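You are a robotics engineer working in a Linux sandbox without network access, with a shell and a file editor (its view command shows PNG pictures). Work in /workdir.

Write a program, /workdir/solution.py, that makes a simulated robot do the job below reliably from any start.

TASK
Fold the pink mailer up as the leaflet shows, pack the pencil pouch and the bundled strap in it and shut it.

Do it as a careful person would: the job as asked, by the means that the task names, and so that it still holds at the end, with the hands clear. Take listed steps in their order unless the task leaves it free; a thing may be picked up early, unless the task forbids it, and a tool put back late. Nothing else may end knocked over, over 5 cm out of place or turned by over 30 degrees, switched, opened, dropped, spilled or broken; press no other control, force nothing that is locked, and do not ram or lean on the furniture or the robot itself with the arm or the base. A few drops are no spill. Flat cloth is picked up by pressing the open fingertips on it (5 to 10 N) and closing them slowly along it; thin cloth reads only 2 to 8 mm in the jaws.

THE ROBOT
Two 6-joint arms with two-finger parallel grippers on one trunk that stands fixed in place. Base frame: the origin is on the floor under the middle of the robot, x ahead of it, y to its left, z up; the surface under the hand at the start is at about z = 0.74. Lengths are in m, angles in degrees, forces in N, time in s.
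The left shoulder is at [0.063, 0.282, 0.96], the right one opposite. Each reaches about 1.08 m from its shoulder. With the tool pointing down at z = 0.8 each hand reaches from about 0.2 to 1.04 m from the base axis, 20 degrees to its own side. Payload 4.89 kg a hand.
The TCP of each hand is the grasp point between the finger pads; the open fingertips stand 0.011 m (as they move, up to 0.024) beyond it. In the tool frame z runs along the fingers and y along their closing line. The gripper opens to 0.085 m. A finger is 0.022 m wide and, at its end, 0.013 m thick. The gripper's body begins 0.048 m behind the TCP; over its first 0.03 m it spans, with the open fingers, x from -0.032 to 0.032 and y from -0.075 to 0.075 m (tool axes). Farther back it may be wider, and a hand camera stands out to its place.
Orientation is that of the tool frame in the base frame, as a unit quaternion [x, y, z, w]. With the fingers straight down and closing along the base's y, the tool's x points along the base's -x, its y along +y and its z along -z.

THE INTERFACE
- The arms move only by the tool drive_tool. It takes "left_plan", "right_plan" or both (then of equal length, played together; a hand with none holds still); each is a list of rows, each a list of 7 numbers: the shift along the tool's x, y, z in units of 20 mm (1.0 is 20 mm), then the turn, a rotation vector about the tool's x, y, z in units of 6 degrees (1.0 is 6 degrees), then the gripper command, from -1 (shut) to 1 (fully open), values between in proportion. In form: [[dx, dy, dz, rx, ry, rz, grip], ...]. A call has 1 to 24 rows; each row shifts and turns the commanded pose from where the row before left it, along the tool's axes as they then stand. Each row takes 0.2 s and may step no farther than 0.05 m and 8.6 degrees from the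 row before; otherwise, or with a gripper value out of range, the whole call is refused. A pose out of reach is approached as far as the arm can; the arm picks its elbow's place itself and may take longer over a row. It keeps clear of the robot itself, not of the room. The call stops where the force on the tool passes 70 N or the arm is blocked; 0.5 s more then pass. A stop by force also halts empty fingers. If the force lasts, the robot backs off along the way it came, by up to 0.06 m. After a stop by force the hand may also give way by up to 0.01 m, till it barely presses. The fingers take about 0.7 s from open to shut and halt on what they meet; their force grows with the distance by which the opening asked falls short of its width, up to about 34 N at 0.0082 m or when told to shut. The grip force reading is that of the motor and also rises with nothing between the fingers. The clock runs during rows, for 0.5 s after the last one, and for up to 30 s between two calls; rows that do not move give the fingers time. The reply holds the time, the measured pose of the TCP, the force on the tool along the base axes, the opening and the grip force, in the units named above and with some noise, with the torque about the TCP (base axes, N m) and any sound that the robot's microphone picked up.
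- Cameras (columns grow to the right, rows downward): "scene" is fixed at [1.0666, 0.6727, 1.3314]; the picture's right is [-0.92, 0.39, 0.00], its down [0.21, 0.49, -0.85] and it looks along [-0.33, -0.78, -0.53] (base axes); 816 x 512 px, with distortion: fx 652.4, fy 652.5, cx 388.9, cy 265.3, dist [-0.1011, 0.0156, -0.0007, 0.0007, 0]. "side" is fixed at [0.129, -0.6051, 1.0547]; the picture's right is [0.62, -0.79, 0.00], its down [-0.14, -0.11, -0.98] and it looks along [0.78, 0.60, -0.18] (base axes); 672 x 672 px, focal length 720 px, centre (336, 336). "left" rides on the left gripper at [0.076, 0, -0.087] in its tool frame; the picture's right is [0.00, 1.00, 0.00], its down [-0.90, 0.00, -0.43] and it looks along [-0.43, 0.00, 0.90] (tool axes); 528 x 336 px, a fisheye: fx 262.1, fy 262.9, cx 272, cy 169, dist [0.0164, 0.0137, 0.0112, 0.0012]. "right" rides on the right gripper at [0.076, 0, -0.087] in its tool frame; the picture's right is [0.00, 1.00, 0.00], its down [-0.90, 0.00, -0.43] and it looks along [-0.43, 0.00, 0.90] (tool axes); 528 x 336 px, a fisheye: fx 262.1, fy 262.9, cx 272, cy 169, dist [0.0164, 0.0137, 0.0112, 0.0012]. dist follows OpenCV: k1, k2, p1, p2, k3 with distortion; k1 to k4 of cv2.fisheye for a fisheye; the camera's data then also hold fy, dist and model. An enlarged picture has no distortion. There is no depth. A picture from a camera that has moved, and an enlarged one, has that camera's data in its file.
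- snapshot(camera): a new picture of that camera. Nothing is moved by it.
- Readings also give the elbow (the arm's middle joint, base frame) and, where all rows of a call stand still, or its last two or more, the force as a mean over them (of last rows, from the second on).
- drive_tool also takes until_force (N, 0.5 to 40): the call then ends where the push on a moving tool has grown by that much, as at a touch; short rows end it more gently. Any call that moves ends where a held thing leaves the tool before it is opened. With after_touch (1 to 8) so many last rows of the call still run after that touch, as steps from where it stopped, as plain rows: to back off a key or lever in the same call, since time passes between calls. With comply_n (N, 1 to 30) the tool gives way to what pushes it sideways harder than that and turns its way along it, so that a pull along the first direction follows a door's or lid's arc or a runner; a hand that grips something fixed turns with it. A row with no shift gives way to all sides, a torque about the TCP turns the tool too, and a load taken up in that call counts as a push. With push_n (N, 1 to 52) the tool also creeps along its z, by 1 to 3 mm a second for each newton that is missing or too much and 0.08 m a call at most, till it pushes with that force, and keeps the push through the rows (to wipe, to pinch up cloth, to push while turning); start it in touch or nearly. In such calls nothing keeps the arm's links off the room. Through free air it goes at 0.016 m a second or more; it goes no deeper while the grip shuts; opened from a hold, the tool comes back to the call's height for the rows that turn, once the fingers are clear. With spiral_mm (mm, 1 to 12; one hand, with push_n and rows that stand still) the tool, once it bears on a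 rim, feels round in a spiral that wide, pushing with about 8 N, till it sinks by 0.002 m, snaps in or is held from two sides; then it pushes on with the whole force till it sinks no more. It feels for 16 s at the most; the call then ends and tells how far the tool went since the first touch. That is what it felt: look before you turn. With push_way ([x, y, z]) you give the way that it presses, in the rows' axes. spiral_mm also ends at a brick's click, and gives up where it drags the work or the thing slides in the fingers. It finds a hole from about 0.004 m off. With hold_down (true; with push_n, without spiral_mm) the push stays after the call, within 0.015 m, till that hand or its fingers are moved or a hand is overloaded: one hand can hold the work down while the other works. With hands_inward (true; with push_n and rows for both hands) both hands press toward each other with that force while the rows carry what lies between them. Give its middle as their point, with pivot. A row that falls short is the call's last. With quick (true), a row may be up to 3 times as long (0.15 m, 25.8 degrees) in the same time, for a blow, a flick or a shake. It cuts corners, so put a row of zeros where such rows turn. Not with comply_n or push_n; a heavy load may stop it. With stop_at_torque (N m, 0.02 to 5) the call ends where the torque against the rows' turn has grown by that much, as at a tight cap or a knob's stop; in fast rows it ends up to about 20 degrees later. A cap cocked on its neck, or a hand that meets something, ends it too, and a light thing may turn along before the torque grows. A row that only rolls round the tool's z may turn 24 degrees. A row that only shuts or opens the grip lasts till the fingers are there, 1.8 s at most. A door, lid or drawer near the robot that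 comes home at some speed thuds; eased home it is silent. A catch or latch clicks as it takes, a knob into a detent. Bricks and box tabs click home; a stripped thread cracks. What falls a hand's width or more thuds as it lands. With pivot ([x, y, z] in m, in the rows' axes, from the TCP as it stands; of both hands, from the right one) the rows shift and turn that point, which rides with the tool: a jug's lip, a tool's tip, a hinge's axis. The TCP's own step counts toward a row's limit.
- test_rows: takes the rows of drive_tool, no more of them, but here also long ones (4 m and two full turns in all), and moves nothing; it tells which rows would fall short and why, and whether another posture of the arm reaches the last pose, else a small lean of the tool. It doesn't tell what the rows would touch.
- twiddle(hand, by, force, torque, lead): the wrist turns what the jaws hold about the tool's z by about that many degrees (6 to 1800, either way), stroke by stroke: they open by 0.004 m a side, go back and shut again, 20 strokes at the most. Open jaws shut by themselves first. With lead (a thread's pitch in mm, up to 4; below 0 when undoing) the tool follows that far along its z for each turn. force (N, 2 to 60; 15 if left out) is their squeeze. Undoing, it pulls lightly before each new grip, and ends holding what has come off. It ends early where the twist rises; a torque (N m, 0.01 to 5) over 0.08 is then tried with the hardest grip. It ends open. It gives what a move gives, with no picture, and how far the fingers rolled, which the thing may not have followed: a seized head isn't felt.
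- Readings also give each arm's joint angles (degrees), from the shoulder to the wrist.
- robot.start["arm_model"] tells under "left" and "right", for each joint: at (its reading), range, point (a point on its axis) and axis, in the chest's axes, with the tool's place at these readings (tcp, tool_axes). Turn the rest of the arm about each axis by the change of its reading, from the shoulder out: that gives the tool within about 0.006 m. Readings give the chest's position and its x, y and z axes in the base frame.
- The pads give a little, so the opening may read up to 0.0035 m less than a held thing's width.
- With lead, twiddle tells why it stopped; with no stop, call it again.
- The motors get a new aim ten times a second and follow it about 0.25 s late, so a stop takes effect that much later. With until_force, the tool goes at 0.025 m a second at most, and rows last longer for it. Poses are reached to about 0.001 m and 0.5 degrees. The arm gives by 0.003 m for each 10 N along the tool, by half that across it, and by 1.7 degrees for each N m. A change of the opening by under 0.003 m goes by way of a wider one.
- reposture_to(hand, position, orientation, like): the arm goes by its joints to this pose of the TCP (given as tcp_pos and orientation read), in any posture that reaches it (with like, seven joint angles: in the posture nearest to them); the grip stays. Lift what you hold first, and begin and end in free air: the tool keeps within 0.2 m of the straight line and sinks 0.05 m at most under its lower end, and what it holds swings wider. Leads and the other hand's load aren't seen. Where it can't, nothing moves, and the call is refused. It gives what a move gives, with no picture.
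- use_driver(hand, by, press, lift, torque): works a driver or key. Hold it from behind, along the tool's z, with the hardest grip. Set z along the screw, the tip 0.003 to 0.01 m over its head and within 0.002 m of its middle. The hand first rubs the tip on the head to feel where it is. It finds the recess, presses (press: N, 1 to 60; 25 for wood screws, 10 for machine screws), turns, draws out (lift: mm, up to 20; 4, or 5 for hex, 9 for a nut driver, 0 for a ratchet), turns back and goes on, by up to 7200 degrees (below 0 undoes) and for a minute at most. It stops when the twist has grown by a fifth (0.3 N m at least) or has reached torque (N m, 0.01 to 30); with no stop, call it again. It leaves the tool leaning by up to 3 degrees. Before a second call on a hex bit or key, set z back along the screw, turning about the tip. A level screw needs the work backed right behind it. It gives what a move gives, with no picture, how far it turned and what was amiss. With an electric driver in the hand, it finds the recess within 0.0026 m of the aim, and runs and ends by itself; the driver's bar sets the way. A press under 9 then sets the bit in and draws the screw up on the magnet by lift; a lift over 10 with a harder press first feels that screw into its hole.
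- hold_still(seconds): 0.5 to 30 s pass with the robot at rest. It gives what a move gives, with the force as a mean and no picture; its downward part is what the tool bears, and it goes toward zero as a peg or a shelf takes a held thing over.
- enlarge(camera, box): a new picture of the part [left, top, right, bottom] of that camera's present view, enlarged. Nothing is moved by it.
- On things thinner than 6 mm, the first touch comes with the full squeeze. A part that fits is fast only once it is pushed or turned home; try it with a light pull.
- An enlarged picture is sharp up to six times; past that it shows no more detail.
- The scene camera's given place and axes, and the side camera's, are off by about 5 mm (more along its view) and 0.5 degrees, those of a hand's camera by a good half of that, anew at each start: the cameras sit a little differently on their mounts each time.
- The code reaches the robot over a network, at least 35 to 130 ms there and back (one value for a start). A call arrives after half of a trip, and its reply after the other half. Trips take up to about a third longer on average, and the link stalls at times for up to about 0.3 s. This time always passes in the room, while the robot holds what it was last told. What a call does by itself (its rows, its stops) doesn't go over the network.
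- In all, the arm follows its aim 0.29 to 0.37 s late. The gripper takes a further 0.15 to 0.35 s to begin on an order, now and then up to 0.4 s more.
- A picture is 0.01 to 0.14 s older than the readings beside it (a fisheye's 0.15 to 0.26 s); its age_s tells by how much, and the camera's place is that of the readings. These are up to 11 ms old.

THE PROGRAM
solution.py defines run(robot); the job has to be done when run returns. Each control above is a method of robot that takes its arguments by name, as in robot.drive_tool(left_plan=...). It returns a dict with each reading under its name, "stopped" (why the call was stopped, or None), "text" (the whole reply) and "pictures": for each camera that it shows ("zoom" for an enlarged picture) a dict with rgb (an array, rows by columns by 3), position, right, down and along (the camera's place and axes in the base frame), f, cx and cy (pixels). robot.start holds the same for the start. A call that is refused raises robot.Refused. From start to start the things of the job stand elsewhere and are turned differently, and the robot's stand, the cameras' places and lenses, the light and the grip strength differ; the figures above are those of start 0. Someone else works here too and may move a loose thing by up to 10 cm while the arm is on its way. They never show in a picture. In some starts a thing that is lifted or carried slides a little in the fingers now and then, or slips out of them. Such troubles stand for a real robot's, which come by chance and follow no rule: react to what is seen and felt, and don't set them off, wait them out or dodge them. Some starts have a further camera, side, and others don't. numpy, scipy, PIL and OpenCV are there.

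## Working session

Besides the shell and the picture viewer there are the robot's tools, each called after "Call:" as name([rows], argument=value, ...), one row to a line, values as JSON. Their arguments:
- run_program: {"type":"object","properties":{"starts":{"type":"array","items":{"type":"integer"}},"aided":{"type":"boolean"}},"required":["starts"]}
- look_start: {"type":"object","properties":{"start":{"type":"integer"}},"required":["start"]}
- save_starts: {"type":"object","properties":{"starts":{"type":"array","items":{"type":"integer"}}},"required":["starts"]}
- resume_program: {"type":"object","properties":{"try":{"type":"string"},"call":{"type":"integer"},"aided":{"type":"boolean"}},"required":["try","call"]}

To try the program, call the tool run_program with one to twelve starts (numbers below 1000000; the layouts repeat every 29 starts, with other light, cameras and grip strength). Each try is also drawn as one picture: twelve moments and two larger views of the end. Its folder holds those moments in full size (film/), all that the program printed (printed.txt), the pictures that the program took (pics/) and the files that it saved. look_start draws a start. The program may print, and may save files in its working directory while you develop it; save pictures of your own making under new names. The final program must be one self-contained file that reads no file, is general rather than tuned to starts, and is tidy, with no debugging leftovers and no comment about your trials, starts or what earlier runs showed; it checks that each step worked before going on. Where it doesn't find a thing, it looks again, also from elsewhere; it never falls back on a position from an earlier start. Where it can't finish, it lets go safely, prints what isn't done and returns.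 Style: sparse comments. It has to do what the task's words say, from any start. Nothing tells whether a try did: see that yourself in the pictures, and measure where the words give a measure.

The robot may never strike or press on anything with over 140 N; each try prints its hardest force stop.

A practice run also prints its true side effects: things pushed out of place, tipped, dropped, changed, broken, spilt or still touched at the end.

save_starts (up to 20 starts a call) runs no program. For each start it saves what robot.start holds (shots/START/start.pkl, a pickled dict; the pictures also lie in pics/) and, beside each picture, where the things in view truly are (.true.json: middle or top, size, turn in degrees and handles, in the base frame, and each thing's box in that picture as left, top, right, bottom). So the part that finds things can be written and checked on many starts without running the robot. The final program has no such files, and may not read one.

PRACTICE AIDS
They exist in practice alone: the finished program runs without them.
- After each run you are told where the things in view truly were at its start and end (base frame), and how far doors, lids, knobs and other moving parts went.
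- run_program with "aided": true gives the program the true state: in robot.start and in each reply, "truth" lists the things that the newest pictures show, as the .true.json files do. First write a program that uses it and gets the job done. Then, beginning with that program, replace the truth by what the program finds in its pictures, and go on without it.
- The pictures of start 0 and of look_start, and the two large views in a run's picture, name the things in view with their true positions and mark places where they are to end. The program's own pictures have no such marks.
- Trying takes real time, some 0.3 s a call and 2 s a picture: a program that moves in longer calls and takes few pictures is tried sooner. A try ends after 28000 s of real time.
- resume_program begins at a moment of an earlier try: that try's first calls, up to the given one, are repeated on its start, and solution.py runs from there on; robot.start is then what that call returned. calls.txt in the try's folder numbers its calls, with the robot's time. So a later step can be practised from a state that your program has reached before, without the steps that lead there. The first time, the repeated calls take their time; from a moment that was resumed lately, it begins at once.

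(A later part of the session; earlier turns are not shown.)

```bash
cd /workdir && wc -l src/*
```

```text
  231 src/1_geometry.py
  136 src/2_motion.py
  205 src/3_vision.py
  152 src/4_hands.py
  553 src/5_job.py
 1277 total
```

```bash
cd /workdir && cat src/1_geometry.py src/2_motion.py
```

```text
"""Folds the pink mailer, packs the pouch and the strap and shuts the lid.

Lengths are in mm, angles in degrees. The mailer's frame lies under the middle of its base:
X to the right as seen from the robot, Y toward the lid, Z up.
"""
import cv2
import numpy as np
from scipy import ndimage, spatial
from scipy.spatial.transform import Rotation

SIDE = {'left': -1, 'right': 1}
OTHER = {'left': 'right', 'right': 'left'}
OUTWARD = {'left': 180, 'right': 0}
ACROSS, BACK, UP = np.eye(3)
BENCH = 740.0
FULL = 85.0
PAD = 6.5
CARD = 3.0


class Trouble(Exception):
    pass


def vec(*v):
    return np.array(v, float)


def unit(v):
    return v / np.linalg.norm(v, axis=-1, keepdims=True)


def turn(axis, degrees):
    return cv2.Rodrigues(unit(np.asarray(axis, float)) * np.radians(degrees))[0]


def heading(degrees):
    return vec(np.cos(np.radians(degrees)), np.sin(np.radians(degrees)), 0)


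def grid(*axes):
    return np.stack(np.meshgrid(*axes, indexing='ij'), -1).reshape(-1, len(axes)).astype(float)


def tool(camera_to, lean_to=0, lean=0):
    """Fingers down, the hand camera toward one azimuth, the hand leaning toward another."""
    return turn(heading(lean_to + 90), lean) @ turn(UP, camera_to - 180) @ np.diag([-1., 1, -1])


def from_side(hand, lean):
    """The hand leans to its own side, camera on top."""
    return tool(OUTWARD[hand] + 180, OUTWARD[hand], lean)


def from_front(lean):
    return tool(270, 270, lean)


def tip_reach(gap):
    """How far the fingertips stand beyond the TCP."""
    return np.sqrt(57 ** 2 - (gap / 2 - 6.2) ** 2) - 33


class Pose:
    """TCP place, tool axes and jaw opening."""

    def __init__(self, p, R, gap):
        self.p, self.R, self.gap = np.asarray(p, float), R, gap

    @classmethod
    def of_tip(cls, point, R, gap=0, x=0, y=0):
        return cls(point - R @ vec(x, y, tip_reach(gap)), R, gap)

    @classmethod
    def of_paddle(cls, point, R, toward):
        """The shut fingers, with the edge of their tip that leads that way at the point."""
        lead = np.clip(8 * R.T @ toward, -1, 1)
        return cls.of_tip(point, R, 0, 11 * lead[0], PAD * lead[1])

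    @classmethod
    def of_finger(cls, point, R, gap, toward):
        """The open finger on that side, with the inner edge of its tip at the point."""
        return cls.of_tip(point, R, gap, 0, gap / 2 * np.sign(R[:, 1] @ toward))

    def tip(self):
        return self.p + self.R[:, 2] * tip_reach(self.gap)

    def shifted(self, by):
        return Pose(self.p + by, self.R, self.gap)

    def back(self, by):
        return self.shifted(-by * self.R[:, 2])

    def raised(self, height):
        return self.shifted(UP * max(0, height - self.tip()[2]))

    def turned(self, point, axis, degrees):
        Q = turn(axis, degrees)
        return Pose(point + Q @ (self.p - point), Q @ self.R, self.gap)

    def jaws(self, gap):
        return Pose(self.p, self.R, gap)

    def loaded(self, force, torque):
        """The aim at which the yielding arm stands here under this load."""
        give = self.R @ (vec(.15, .15, .3) * (self.R.T @ force))
        twist = Rotation.from_rotvec(-np.radians(1.7) * np.asarray(torque)).as_matrix()
        return Pose(self.p - give, twist @ self.R, self.gap)


class Frame:
    """An upright frame in the base frame."""

    def __init__(self, x, y, yaw, z=BENCH):
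        self.o, self.yaw, self.R = vec(x, y, z), yaw, turn(UP, yaw)

    def out(self, thing):
        if isinstance(thing, Pose):
            return Pose(self.out(thing.p), self.R @ thing.R, thing.gap)
        return self.o + thing @ self.R.T

    def into(self, thing):
        if isinstance(thing, Pose):
            return Pose(self.into(thing.p), self.R.T @ thing.R, thing.gap)
        return (thing - self.o) @ self.R

    def apart(self, other):
        """How far a point 100 mm from the origin may lie from its place in the other frame."""
        return np.linalg.norm((self.o - other.o)[:2]) + 100 * np.linalg.norm(self.R[:, 0] - other.R[:, 0])


def placed(points, places, z):
    """The points in the base frame for each of the places (x, y, yaw)."""
    spin = np.exp(1j * np.radians(places[:, 2:]))
    flat = (points[:, 0] + 1j * points[:, 1]) * spin + places[:, :1] + 1j * places[:, 1:2]
    return np.stack([flat.real, flat.imag, np.broadcast_to(z + points[:, 2], flat.shape)], -1)


class Panel:
    """A panel of the flat blank. It extends one way from its crease, which lies so far that way from the origin."""

    def __init__(self, parent, way, crease, corners):
        self.parent, self.way = parent, way
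        self.pivot, self.axis = crease * way + UP * CARD / 2, np.cross(way, UP)
        corners = np.array([(x, y, CARD / 2) for x, y in corners])
        following = np.roll(corners, -1, 0)
        sense = np.sign(np.cross(corners, following)[:, 2].sum())
        rim, along = [], []
        for a, b in zip(corners, following):
            n = int(np.linalg.norm(b - a) / 6) + 1
            rim += [a + (b - a) * (i + .5) / n for i in range(n)]
            along += [sense * unit(b - a)] * n
        self.rim, self.along = np.array(rim), np.array(along)
        self.outward = np.cross(self.along, UP)


def blank():
    def both(*half):
        return list(half) + [(-x, y) for x, y in reversed(half)]

    def flip(corners, kx, ky=1):
        return [(kx * x, ky * y) for x, y in corners]

    panels = {
        'base': Panel(None, BACK, 0, both((90.8, -54), (90.8, 54))),
        'front': Panel('base', -BACK, 54, both((4, -103), (9, -107), (10.5, -112.8), (87.5, -112.8), (87.5, -54))),
        'back': Panel('base', BACK, 54, both((87.5, 54), (87.5, 113.6))),
        'lid': Panel('back', BACK, 113.6, both((79.3, 113.6), (79.3, 217.6))),
        'tuck': Panel('lid', BACK, 217.6, both((74.9, 217.6), (74.9, 250), (71.3, 259.5), (63.8, 266.4), (54.5, 269.8)))}
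    ear = [(87.5, 56), (132, 56), (136.8, 61), (136.8, 94.5), (112, 109), (87.5, 111)]
    wing = [(79.3, 115.5), (94, 119), (108, 129.3), (122.6, 147.5), (128.9, 160), (128.9, 192.8), (79.3, 210.7)]
    inner = [(156.7, 51.3), (212.7, 48), (212.7, 38), (215.2, 37), (215.2, 20), (212.7, 19)]
    for hand, k in SIDE.items():
        for name, parent, crease, corners in (
                ('front ear', 'front', 87.5, flip(ear, 1, -1)),
                ('back ear', 'back', 87.5, ear),
                ('wing', 'lid', 79.3, wing),
                ('outer', 'base', 90.8, [(90.8, -55), (149.8, -55), (149.8, 55), (90.8, 55)]),
                ('top', hand + ' outer', 149.8, [(149.8, -51.3), (156.7, -51.3), (156.7, 51.3), (149.8, 51.3)]),
                ('inner', hand + ' top', 156.7, inner + flip(inner, 1, -1)[::-1])):
            panels[hand + ' ' + name] = Panel(parent, k * ACROSS, crease, flip(corners, k))
    return panels


PANELS = blank()
OWNER = np.concatenate([[name] * len(panel.rim) for name, panel in PANELS.items()])
LATCHED = 90, 90, 90
SIDE_SHAPES = [LATCHED, *grid((0, 15, 30, 45), [0, 40], [0]), *grid((45, 60, 75), [40], [70])]


def creases(name):
    """A hand's name stands for the three creases of the side flap on its side."""
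    return [name + ' outer', name + ' top', name + ' inner'] if name in SIDE else [name]


class Mailer:
    """Where the mailer stands and how far each crease is folded."""

    def __init__(self, frame, angles=None):
        self.frame, self.angle = frame, dict(angles or dict.fromkeys(PANELS, 0.))

    def folded(self, angles):
        return Mailer(self.frame, {**self.angle, **angles})

    def motion(self, name):
        """The turn and shift that take a panel from the flat blank to where it is."""
        panel = PANELS[name]
        if panel.parent is None:
            return np.eye(3), np.zeros(3)
        R, shift = self.motion(panel.parent)
        Q = turn(panel.axis, self.angle[name])
        return R @ Q, shift + R @ (panel.pivot - Q @ panel.pivot)

    def point(self, name, out, aside, above=-CARD / 2):
        """A point so far out from a panel's crease, by default on the outer face; aside is its X or Y when flat."""
        panel = PANELS[name]
        R, shift = self.motion(name)
        return shift + R @ (panel.pivot + out * panel.way + aside * np.abs(panel.axis) + above * UP)

    def pushing(self, name, angle, out, aside, R):
        """The shut fingers on the outer face of a panel that is folded so far."""
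        bent = self.folded({name: angle})
        return Pose.of_paddle(bent.point(name, out, aside), R, bent.motion(name)[0] @ UP)

    def rim(self):
        """Points round every panel, with the directions along the rim and away from the panel."""
        parts = []
        for name, panel in PANELS.items():
            R, shift = self.motion(name)
            parts.append(np.stack([panel.rim @ R.T + shift, panel.along @ R.T, panel.outward @ R.T]))
        return np.concatenate(parts, 1)


class Linkage:
    """Kinematics of one arm, from the model that the robot gives."""
    JOINTS = [0, 1, 3, 4, 5, 6]

    def __init__(self, start, hand):
        model = start['arm_model'][hand]
        chest, axes = 1000 * vec(*start['chest position']), np.array(start['chest axes'])
        self.home = np.array(model['at'])[self.JOINTS]
        self.low, self.high = np.array(model['range'])[self.JOINTS].T
        self.points = chest + 1000 * np.array(model['point'])[self.JOINTS] @ axes
        self.axes = unit(np.array(model['axis'])[self.JOINTS] @ axes)
        self.tcp = chest + 1000 * np.array(model['tcp']) @ axes
        self.tool = Rotation.from_matrix((np.array(model['tool_axes']) @ axes).T).as_matrix()

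    def forward(self, q):
        """TCP, tool axes, and each joint's point and axis."""
        spins = Rotation.from_rotvec(self.axes * np.radians(q - self.home)[:, None]).as_matrix()
        R, shift, points, axes = np.eye(3), np.zeros(3), [], []
        for point, axis, spin in zip(self.points, self.axes, spins):
            points.append(R @ point + shift)
            axes.append(R @ axis)
            R = R @ spin
            shift = points[-1] - R @ point
        return R @ self.tcp + shift, R @ self.tool, np.array(points), np.array(axes)

    def follow(self, q, pose):
        """The joint angles after going straight to the pose, limits aside; None if out of reach."""
        for _ in range(60):
            p, R, points, axes = self.forward(q)
            miss = np.r_[pose.p - p, 200 * spin_of(pose.R @ R.T)]
            size = np.linalg.norm(miss)
            if size < .5:
                return q
            J = np.vstack([np.cross(axes, p - points).T, 200 * axes.T])
            change = np.degrees(J.T @ np.linalg.solve(J @ J.T + 25 * np.eye(6), miss * min(1, 70 / size)))
            q = q + change * min(1, 20 / np.abs(change).max())
        return None

    def posture(self, pose):
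        """Joint angles for the pose with the elbow up and the wrist as at the start."""
        swing = Rotation.align_vectors([pose.R[:, 2]], [self.tool[:, 2]])[0].as_matrix()
        q = self.follow(self.home, Pose(pose.p, swing @ self.tool, 0))
        q = q if q is None else self.follow(q, pose)
        if q is not None:
            q[5] = (q[5] + 180) % 360 - 180
        return q

    def reaches(self, *poses):
        """Whether the arm can go through the poses in one posture."""
        q = self.posture(poses[0])
        for pose in poses:
            q = q if q is None else self.follow(q, pose)
            if q is None or np.any(q < self.low + 3) or np.any(q > self.high - 3) or q[2] < 14:
                return False
        return True


def spin_of(R):
    return Rotation.from_matrix(R).as_rotvec()


class Arms:
    """Moves the hands through poses in the base frame and keeps track of their aims."""

    def __init__(self, robot):
        self.robot, self.reply, self.heard, self.aim = robot, robot.start, '', {}
        self.linkage = {hand: Linkage(robot.start, hand) for hand in SIDE}
        for hand in SIDE:
            self.rebase(hand, self.gap(hand))

    def gap(self, hand):
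        return min(FULL, 1000 * self.reply[hand + '_opening'])

    def force(self, hand):
        return vec(*self.reply.get(hand + '_mean force', self.reply[hand + '_wrist_force']))

    def pose(self, hand):
        R = Rotation.from_quat(self.reply[hand + '_orientation']).as_matrix()
        return Pose(1000 * vec(*self.reply[hand + '_tcp_pos']), R, self.gap(hand))

    def rebase(self, hand, gap=None):
        """Takes the aim anew from the readings."""
        now = self.pose(hand).jaws(self.aim[hand].gap if gap is None else gap)
        if np.linalg.norm(self.force(hand)) > 2:
            now = now.loaded(self.force(hand), self.reply[hand + '_torque'])
        self.aim[hand] = now

    def across(self, hand, start, goal):
        """Poses from start to goal: the fingertips go straight, the wrist turns within its limits."""
        arm = self.linkage[hand]
        a, b = arm.posture(start), arm.posture(goal)
        if a is None or not arm.reaches(goal):
            raise Trouble('the %s hand cannot reach its place' % hand)
        n = int(np.abs(b - a)[3:].max() / 30) + 1
        return [Pose.of_tip(start.tip() + t * (goal.tip() - start.tip()), arm.forward(a + t * (b - a))[1], goal.gap)
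                for t in np.arange(1, n) / n] + [goal]

    def rows(self, paths, step, swing):
        at = {hand: self.aim[hand] for hand in paths}
        rows = {hand: [] for hand in paths}
        for goals in zip(*paths.values()):
            legs = {hand: (goal.p - at[hand].p, spin_of(at[hand].R.T @ goal.R), goal) for hand, goal in zip(paths, goals)}
            n = max(max(np.linalg.norm(shift) / step, np.degrees(np.linalg.norm(spin)) / swing)
                    for shift, spin, _ in legs.values())
            n = max(1, int(np.ceil(n)))
            for hand, (shift, spin, goal) in legs.items():
                R = at[hand].R
                for gap in np.linspace(at[hand].gap, goal.gap, n + 1)[1:]:
                    grip = np.clip(2 * gap / FULL - 1, -1, 1)
                    rows[hand].append([float(v) for v in (*(R.T @ shift / n / 20), *(np.degrees(spin) / n / 6), grip)])
                    R = R @ Rotation.from_rotvec(spin / n).as_matrix()
                at[hand] = goal
        return rows

    def move(self, paths, step=40, swing=8, **options):
        """Returns why the move was stopped, or None."""
        rows = self.rows(paths, step, swing)
        if not options:
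            rows = {hand: plan + [[0.] * 6 + plan[-1][6:]] for hand, plan in rows.items()}
        for first in range(0, len(next(iter(rows.values()))), 24):
            plans = {hand + '_plan': plan[first:first + 24] for hand, plan in rows.items()}
            self.reply = self.robot.drive_tool(**plans, **options)
            self.heard += str(self.reply.get('heard', ''))
            if self.reply['stopped']:
                for hand in paths:
                    self.rebase(hand, (plans[hand + '_plan'][-1][6] + 1) * FULL / 2)
                return self.reply['stopped']
        for hand, path in paths.items():
            free = not options and np.linalg.norm(self.force(hand)) < 2.5
            self.aim[hand] = self.pose(hand).jaws(path[-1].gap) if free else path[-1]
        return None

    def wait(self, seconds=.5):
        self.reply = self.robot.hold_still(seconds=seconds)
```

```bash
cd /workdir && cat src/4_hands.py
```

```text
class Hands(Arms):
    """Moves and looks in the frame of the mailer."""

    def __init__(self, robot):
        super().__init__(robot)
        self.mailer = Mailer(Frame(0, 0, 0))
        self.mount = {hand: np.zeros(6) for hand in SIDE}

    def at(self, hand):
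        return self.mailer.frame.into(self.aim[hand])

    def stands(self, hand):
        return self.mailer.frame.into(self.pose(hand))

    def reaches(self, hand, *poses):
        return self.linkage[hand].reaches(*map(self.mailer.frame.out, poses))

    def clearance(self, *poses):
        """The least distance between the hand and the mailer on the way through the poses."""
        rim, parts = self.mailer.rim()[0], vec(((0, 0, -5), (13, 62, 29)), ((0, 0, -65), (19, 75, 30)),
                                               ((21, 0, -102), (76, 18, 18)), ((0, 0, -150), (40, 40, 55)))
        stops = [(a.p + t * (b.p - a.p), (a, b)[round(t)].R) for a, b in zip(poses, poses[1:]) for t in np.linspace(0, 1, 8)]
        return min(np.linalg.norm((np.abs((rim - p) @ R - middle) - half).clip(0), axis=1).min()
                   for p, R in stops for middle, half in parts)

    def both(self, paths, slack=20, **options):
        paths = {hand: [self.mailer.frame.out(pose) for pose in path] for hand, path in paths.items()}
        for _ in range(4):
            stopped = self.move(paths, **options)
            if 'left the tool' not in str(stopped) or 'push_n' in options:
                break
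            hand, path = next(iter(paths.items()))
            done = min(np.argmin([np.linalg.norm(pose.p - self.aim[hand].p) for pose in path]) + 1, len(path) - 1)
            paths = {hand: path[done:] for hand, path in paths.items()}
        if 'until_force' in options or 'push_n' in options:
            return stopped
        for hand, path in paths.items():
            if stopped or np.linalg.norm(self.pose(hand).p - path[-1].p) > slack:
                raise Trouble('the %s hand did not get to its place' % hand)

    def go(self, hand, *path, **options):
        return self.both({hand: path}, **options)

    def grip(self, hand, gap):
        self.go(hand, self.at(hand).jaws(gap))

    def push(self, hand, newtons, way, *path, **options):
        """Pushes that way along the path, or on the spot, and goes on pushing."""
        way = [float(v) for v in self.at(hand).R.T @ way]
        self.go(hand, *(path or [self.at(hand)] * 5), push_n=newtons, push_way=way, hold_down=True, **options)

    def lift(self, hand, by):
        self.rebase(hand)
        self.go(hand, self.at(hand).shifted(UP * by))

    def route(self, hand, goal, height):
        """The way to above the goal, with the fingertips at least so high."""
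        frame, start = self.mailer.frame, self.at(hand).raised(height)
        return [start] + [frame.into(pose) for pose in self.across(hand, frame.out(start), frame.out(goal.raised(height)))]

    def travel(self, goals, height, *then):
        routes = {hand: self.route(hand, goal, height) + list(then) for hand, goal in goals.items()}
        longest = max(map(len, routes.values()))
        self.both({hand: route + route[-1:] * (longest - len(route)) for hand, route in routes.items()})

    def approach(self, hand, pose, by, height):
        """Comes to the pose along the fingers."""
        self.travel({hand: pose.back(by)}, height, pose.back(by))
        if self.go(hand, pose, until_force=8):
            raise Trouble('the %s hand has met something' % hand)

    def resisted(self, hand, newtons):
        return np.linalg.norm(self.force(hand)) > newtons

    def pin(self, hand, pose, newtons, height):
        self.travel({hand: pose}, height, pose.shifted(8 * UP))
        if not self.go(hand, pose.shifted(-6 * UP), until_force=3, step=3):
            raise Trouble('the %s hand found nothing to hold down' % hand)
        self.push(hand, newtons, -UP)

    def pinch(self, hand, pose, thickness):
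        self.go(hand, pose, step=3)
        self.go(hand, pose)
        self.feel(hand, thickness)

    def feel(self, hand, thickness):
        if not thickness - 2.2 - .04 * thickness < self.gap(hand) < thickness + 4:
            raise Trouble('the %s hand does not hold what it should' % hand)

    def release(self, hand, gap, by):
        self.grip(hand, gap)
        self.go(hand, self.at(hand).back(by))

    def stand_by(self, *hands, nearer=0, height=150):
        """The hands go to their own sides, from where their cameras see the mailer."""
        self.travel({hand: Pose.of_tip(vec(SIDE[hand] * (220 - nearer), -30 - nearer, 170), from_side(hand, 50))
                     for hand in hands}, height)

    def let_go(self):
        """Each hand puts down what it carries, opens a little, draws back and rises."""
        for hand in sorted(SIDE, key=lambda hand: -self.pose(hand).p[2]):
            if self.gap(hand) > max(30, self.aim[hand].gap + 8) and not self.resisted(hand, 4):
                self.move({hand: [self.aim[hand].shifted(UP * (BENCH - self.aim[hand].tip()[2]))]}, until_force=4)
            self.rebase(hand, min(FULL, self.gap(hand) + 25))
            here = self.aim[hand]
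            clear = here.back(60 if here.tip()[2] < BENCH + 230 else 0)
            for pose in here, clear, clear.raised(BENCH + 250):
                self.move({hand: [pose]})

    def look(self, *hands):
        self.wait()
        return [Picture(self.robot.snapshot(camera=hand)['pictures'][hand], self.mount[hand]) for hand in hands]

    def expect(self, angles):
        self.mailer = self.mailer.folded(angles)

    def recognise(self, pictures, unsure):
        """Brings the mailer's place and folds up to date, if the pictures show it."""
        wanted = [crease for name in unsure for crease in creases(name)]
        doubt = {name: 12 if name in wanted else 3 for name, angle in self.mailer.angle.items() if angle or name in wanted}
        for wide in False, True:
            mailer, frame = self.mailer, self.mailer.frame
            if wide:
                mailer = locate(mailer, pictures, (*frame.o[:2], frame.yaw), (130, 130, 50))
            mailer, share = fit(mailer, pictures, doubt)
            for name in unsure:
                mailer = refold(mailer, pictures, name)
            if unsure:
                mailer, share = fit(mailer, pictures, doubt)
            if share > .6:
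                self.mailer = Mailer(mailer.frame, self.mailer.angle).folded({name: mailer.angle[name] for name in wanted})
                return True
        return False

    def watch(self, hands, *unsure):
        """Looks at the mailer with the cameras of these hands, where they are."""
        if not any(self.recognise(self.look(*hands), unsure) for _ in range(2)):
            raise Trouble('the mailer is not to be seen')

    def inspect(self, hands, *unsure):
        """Looks at the mailer with free hands, if need be from several places."""
        for nearer in 0, 60, -50:
            self.stand_by(*hands, nearer=nearer)
            if self.recognise(self.look(*hands), unsure):
                return
        raise Trouble('the mailer is not to be seen')

    def require(self, name, least):
        if self.mailer.angle[name] < least:
            raise Trouble('the %s panel is folded by only %.0f degrees' % (name, self.mailer.angle[name]))
```

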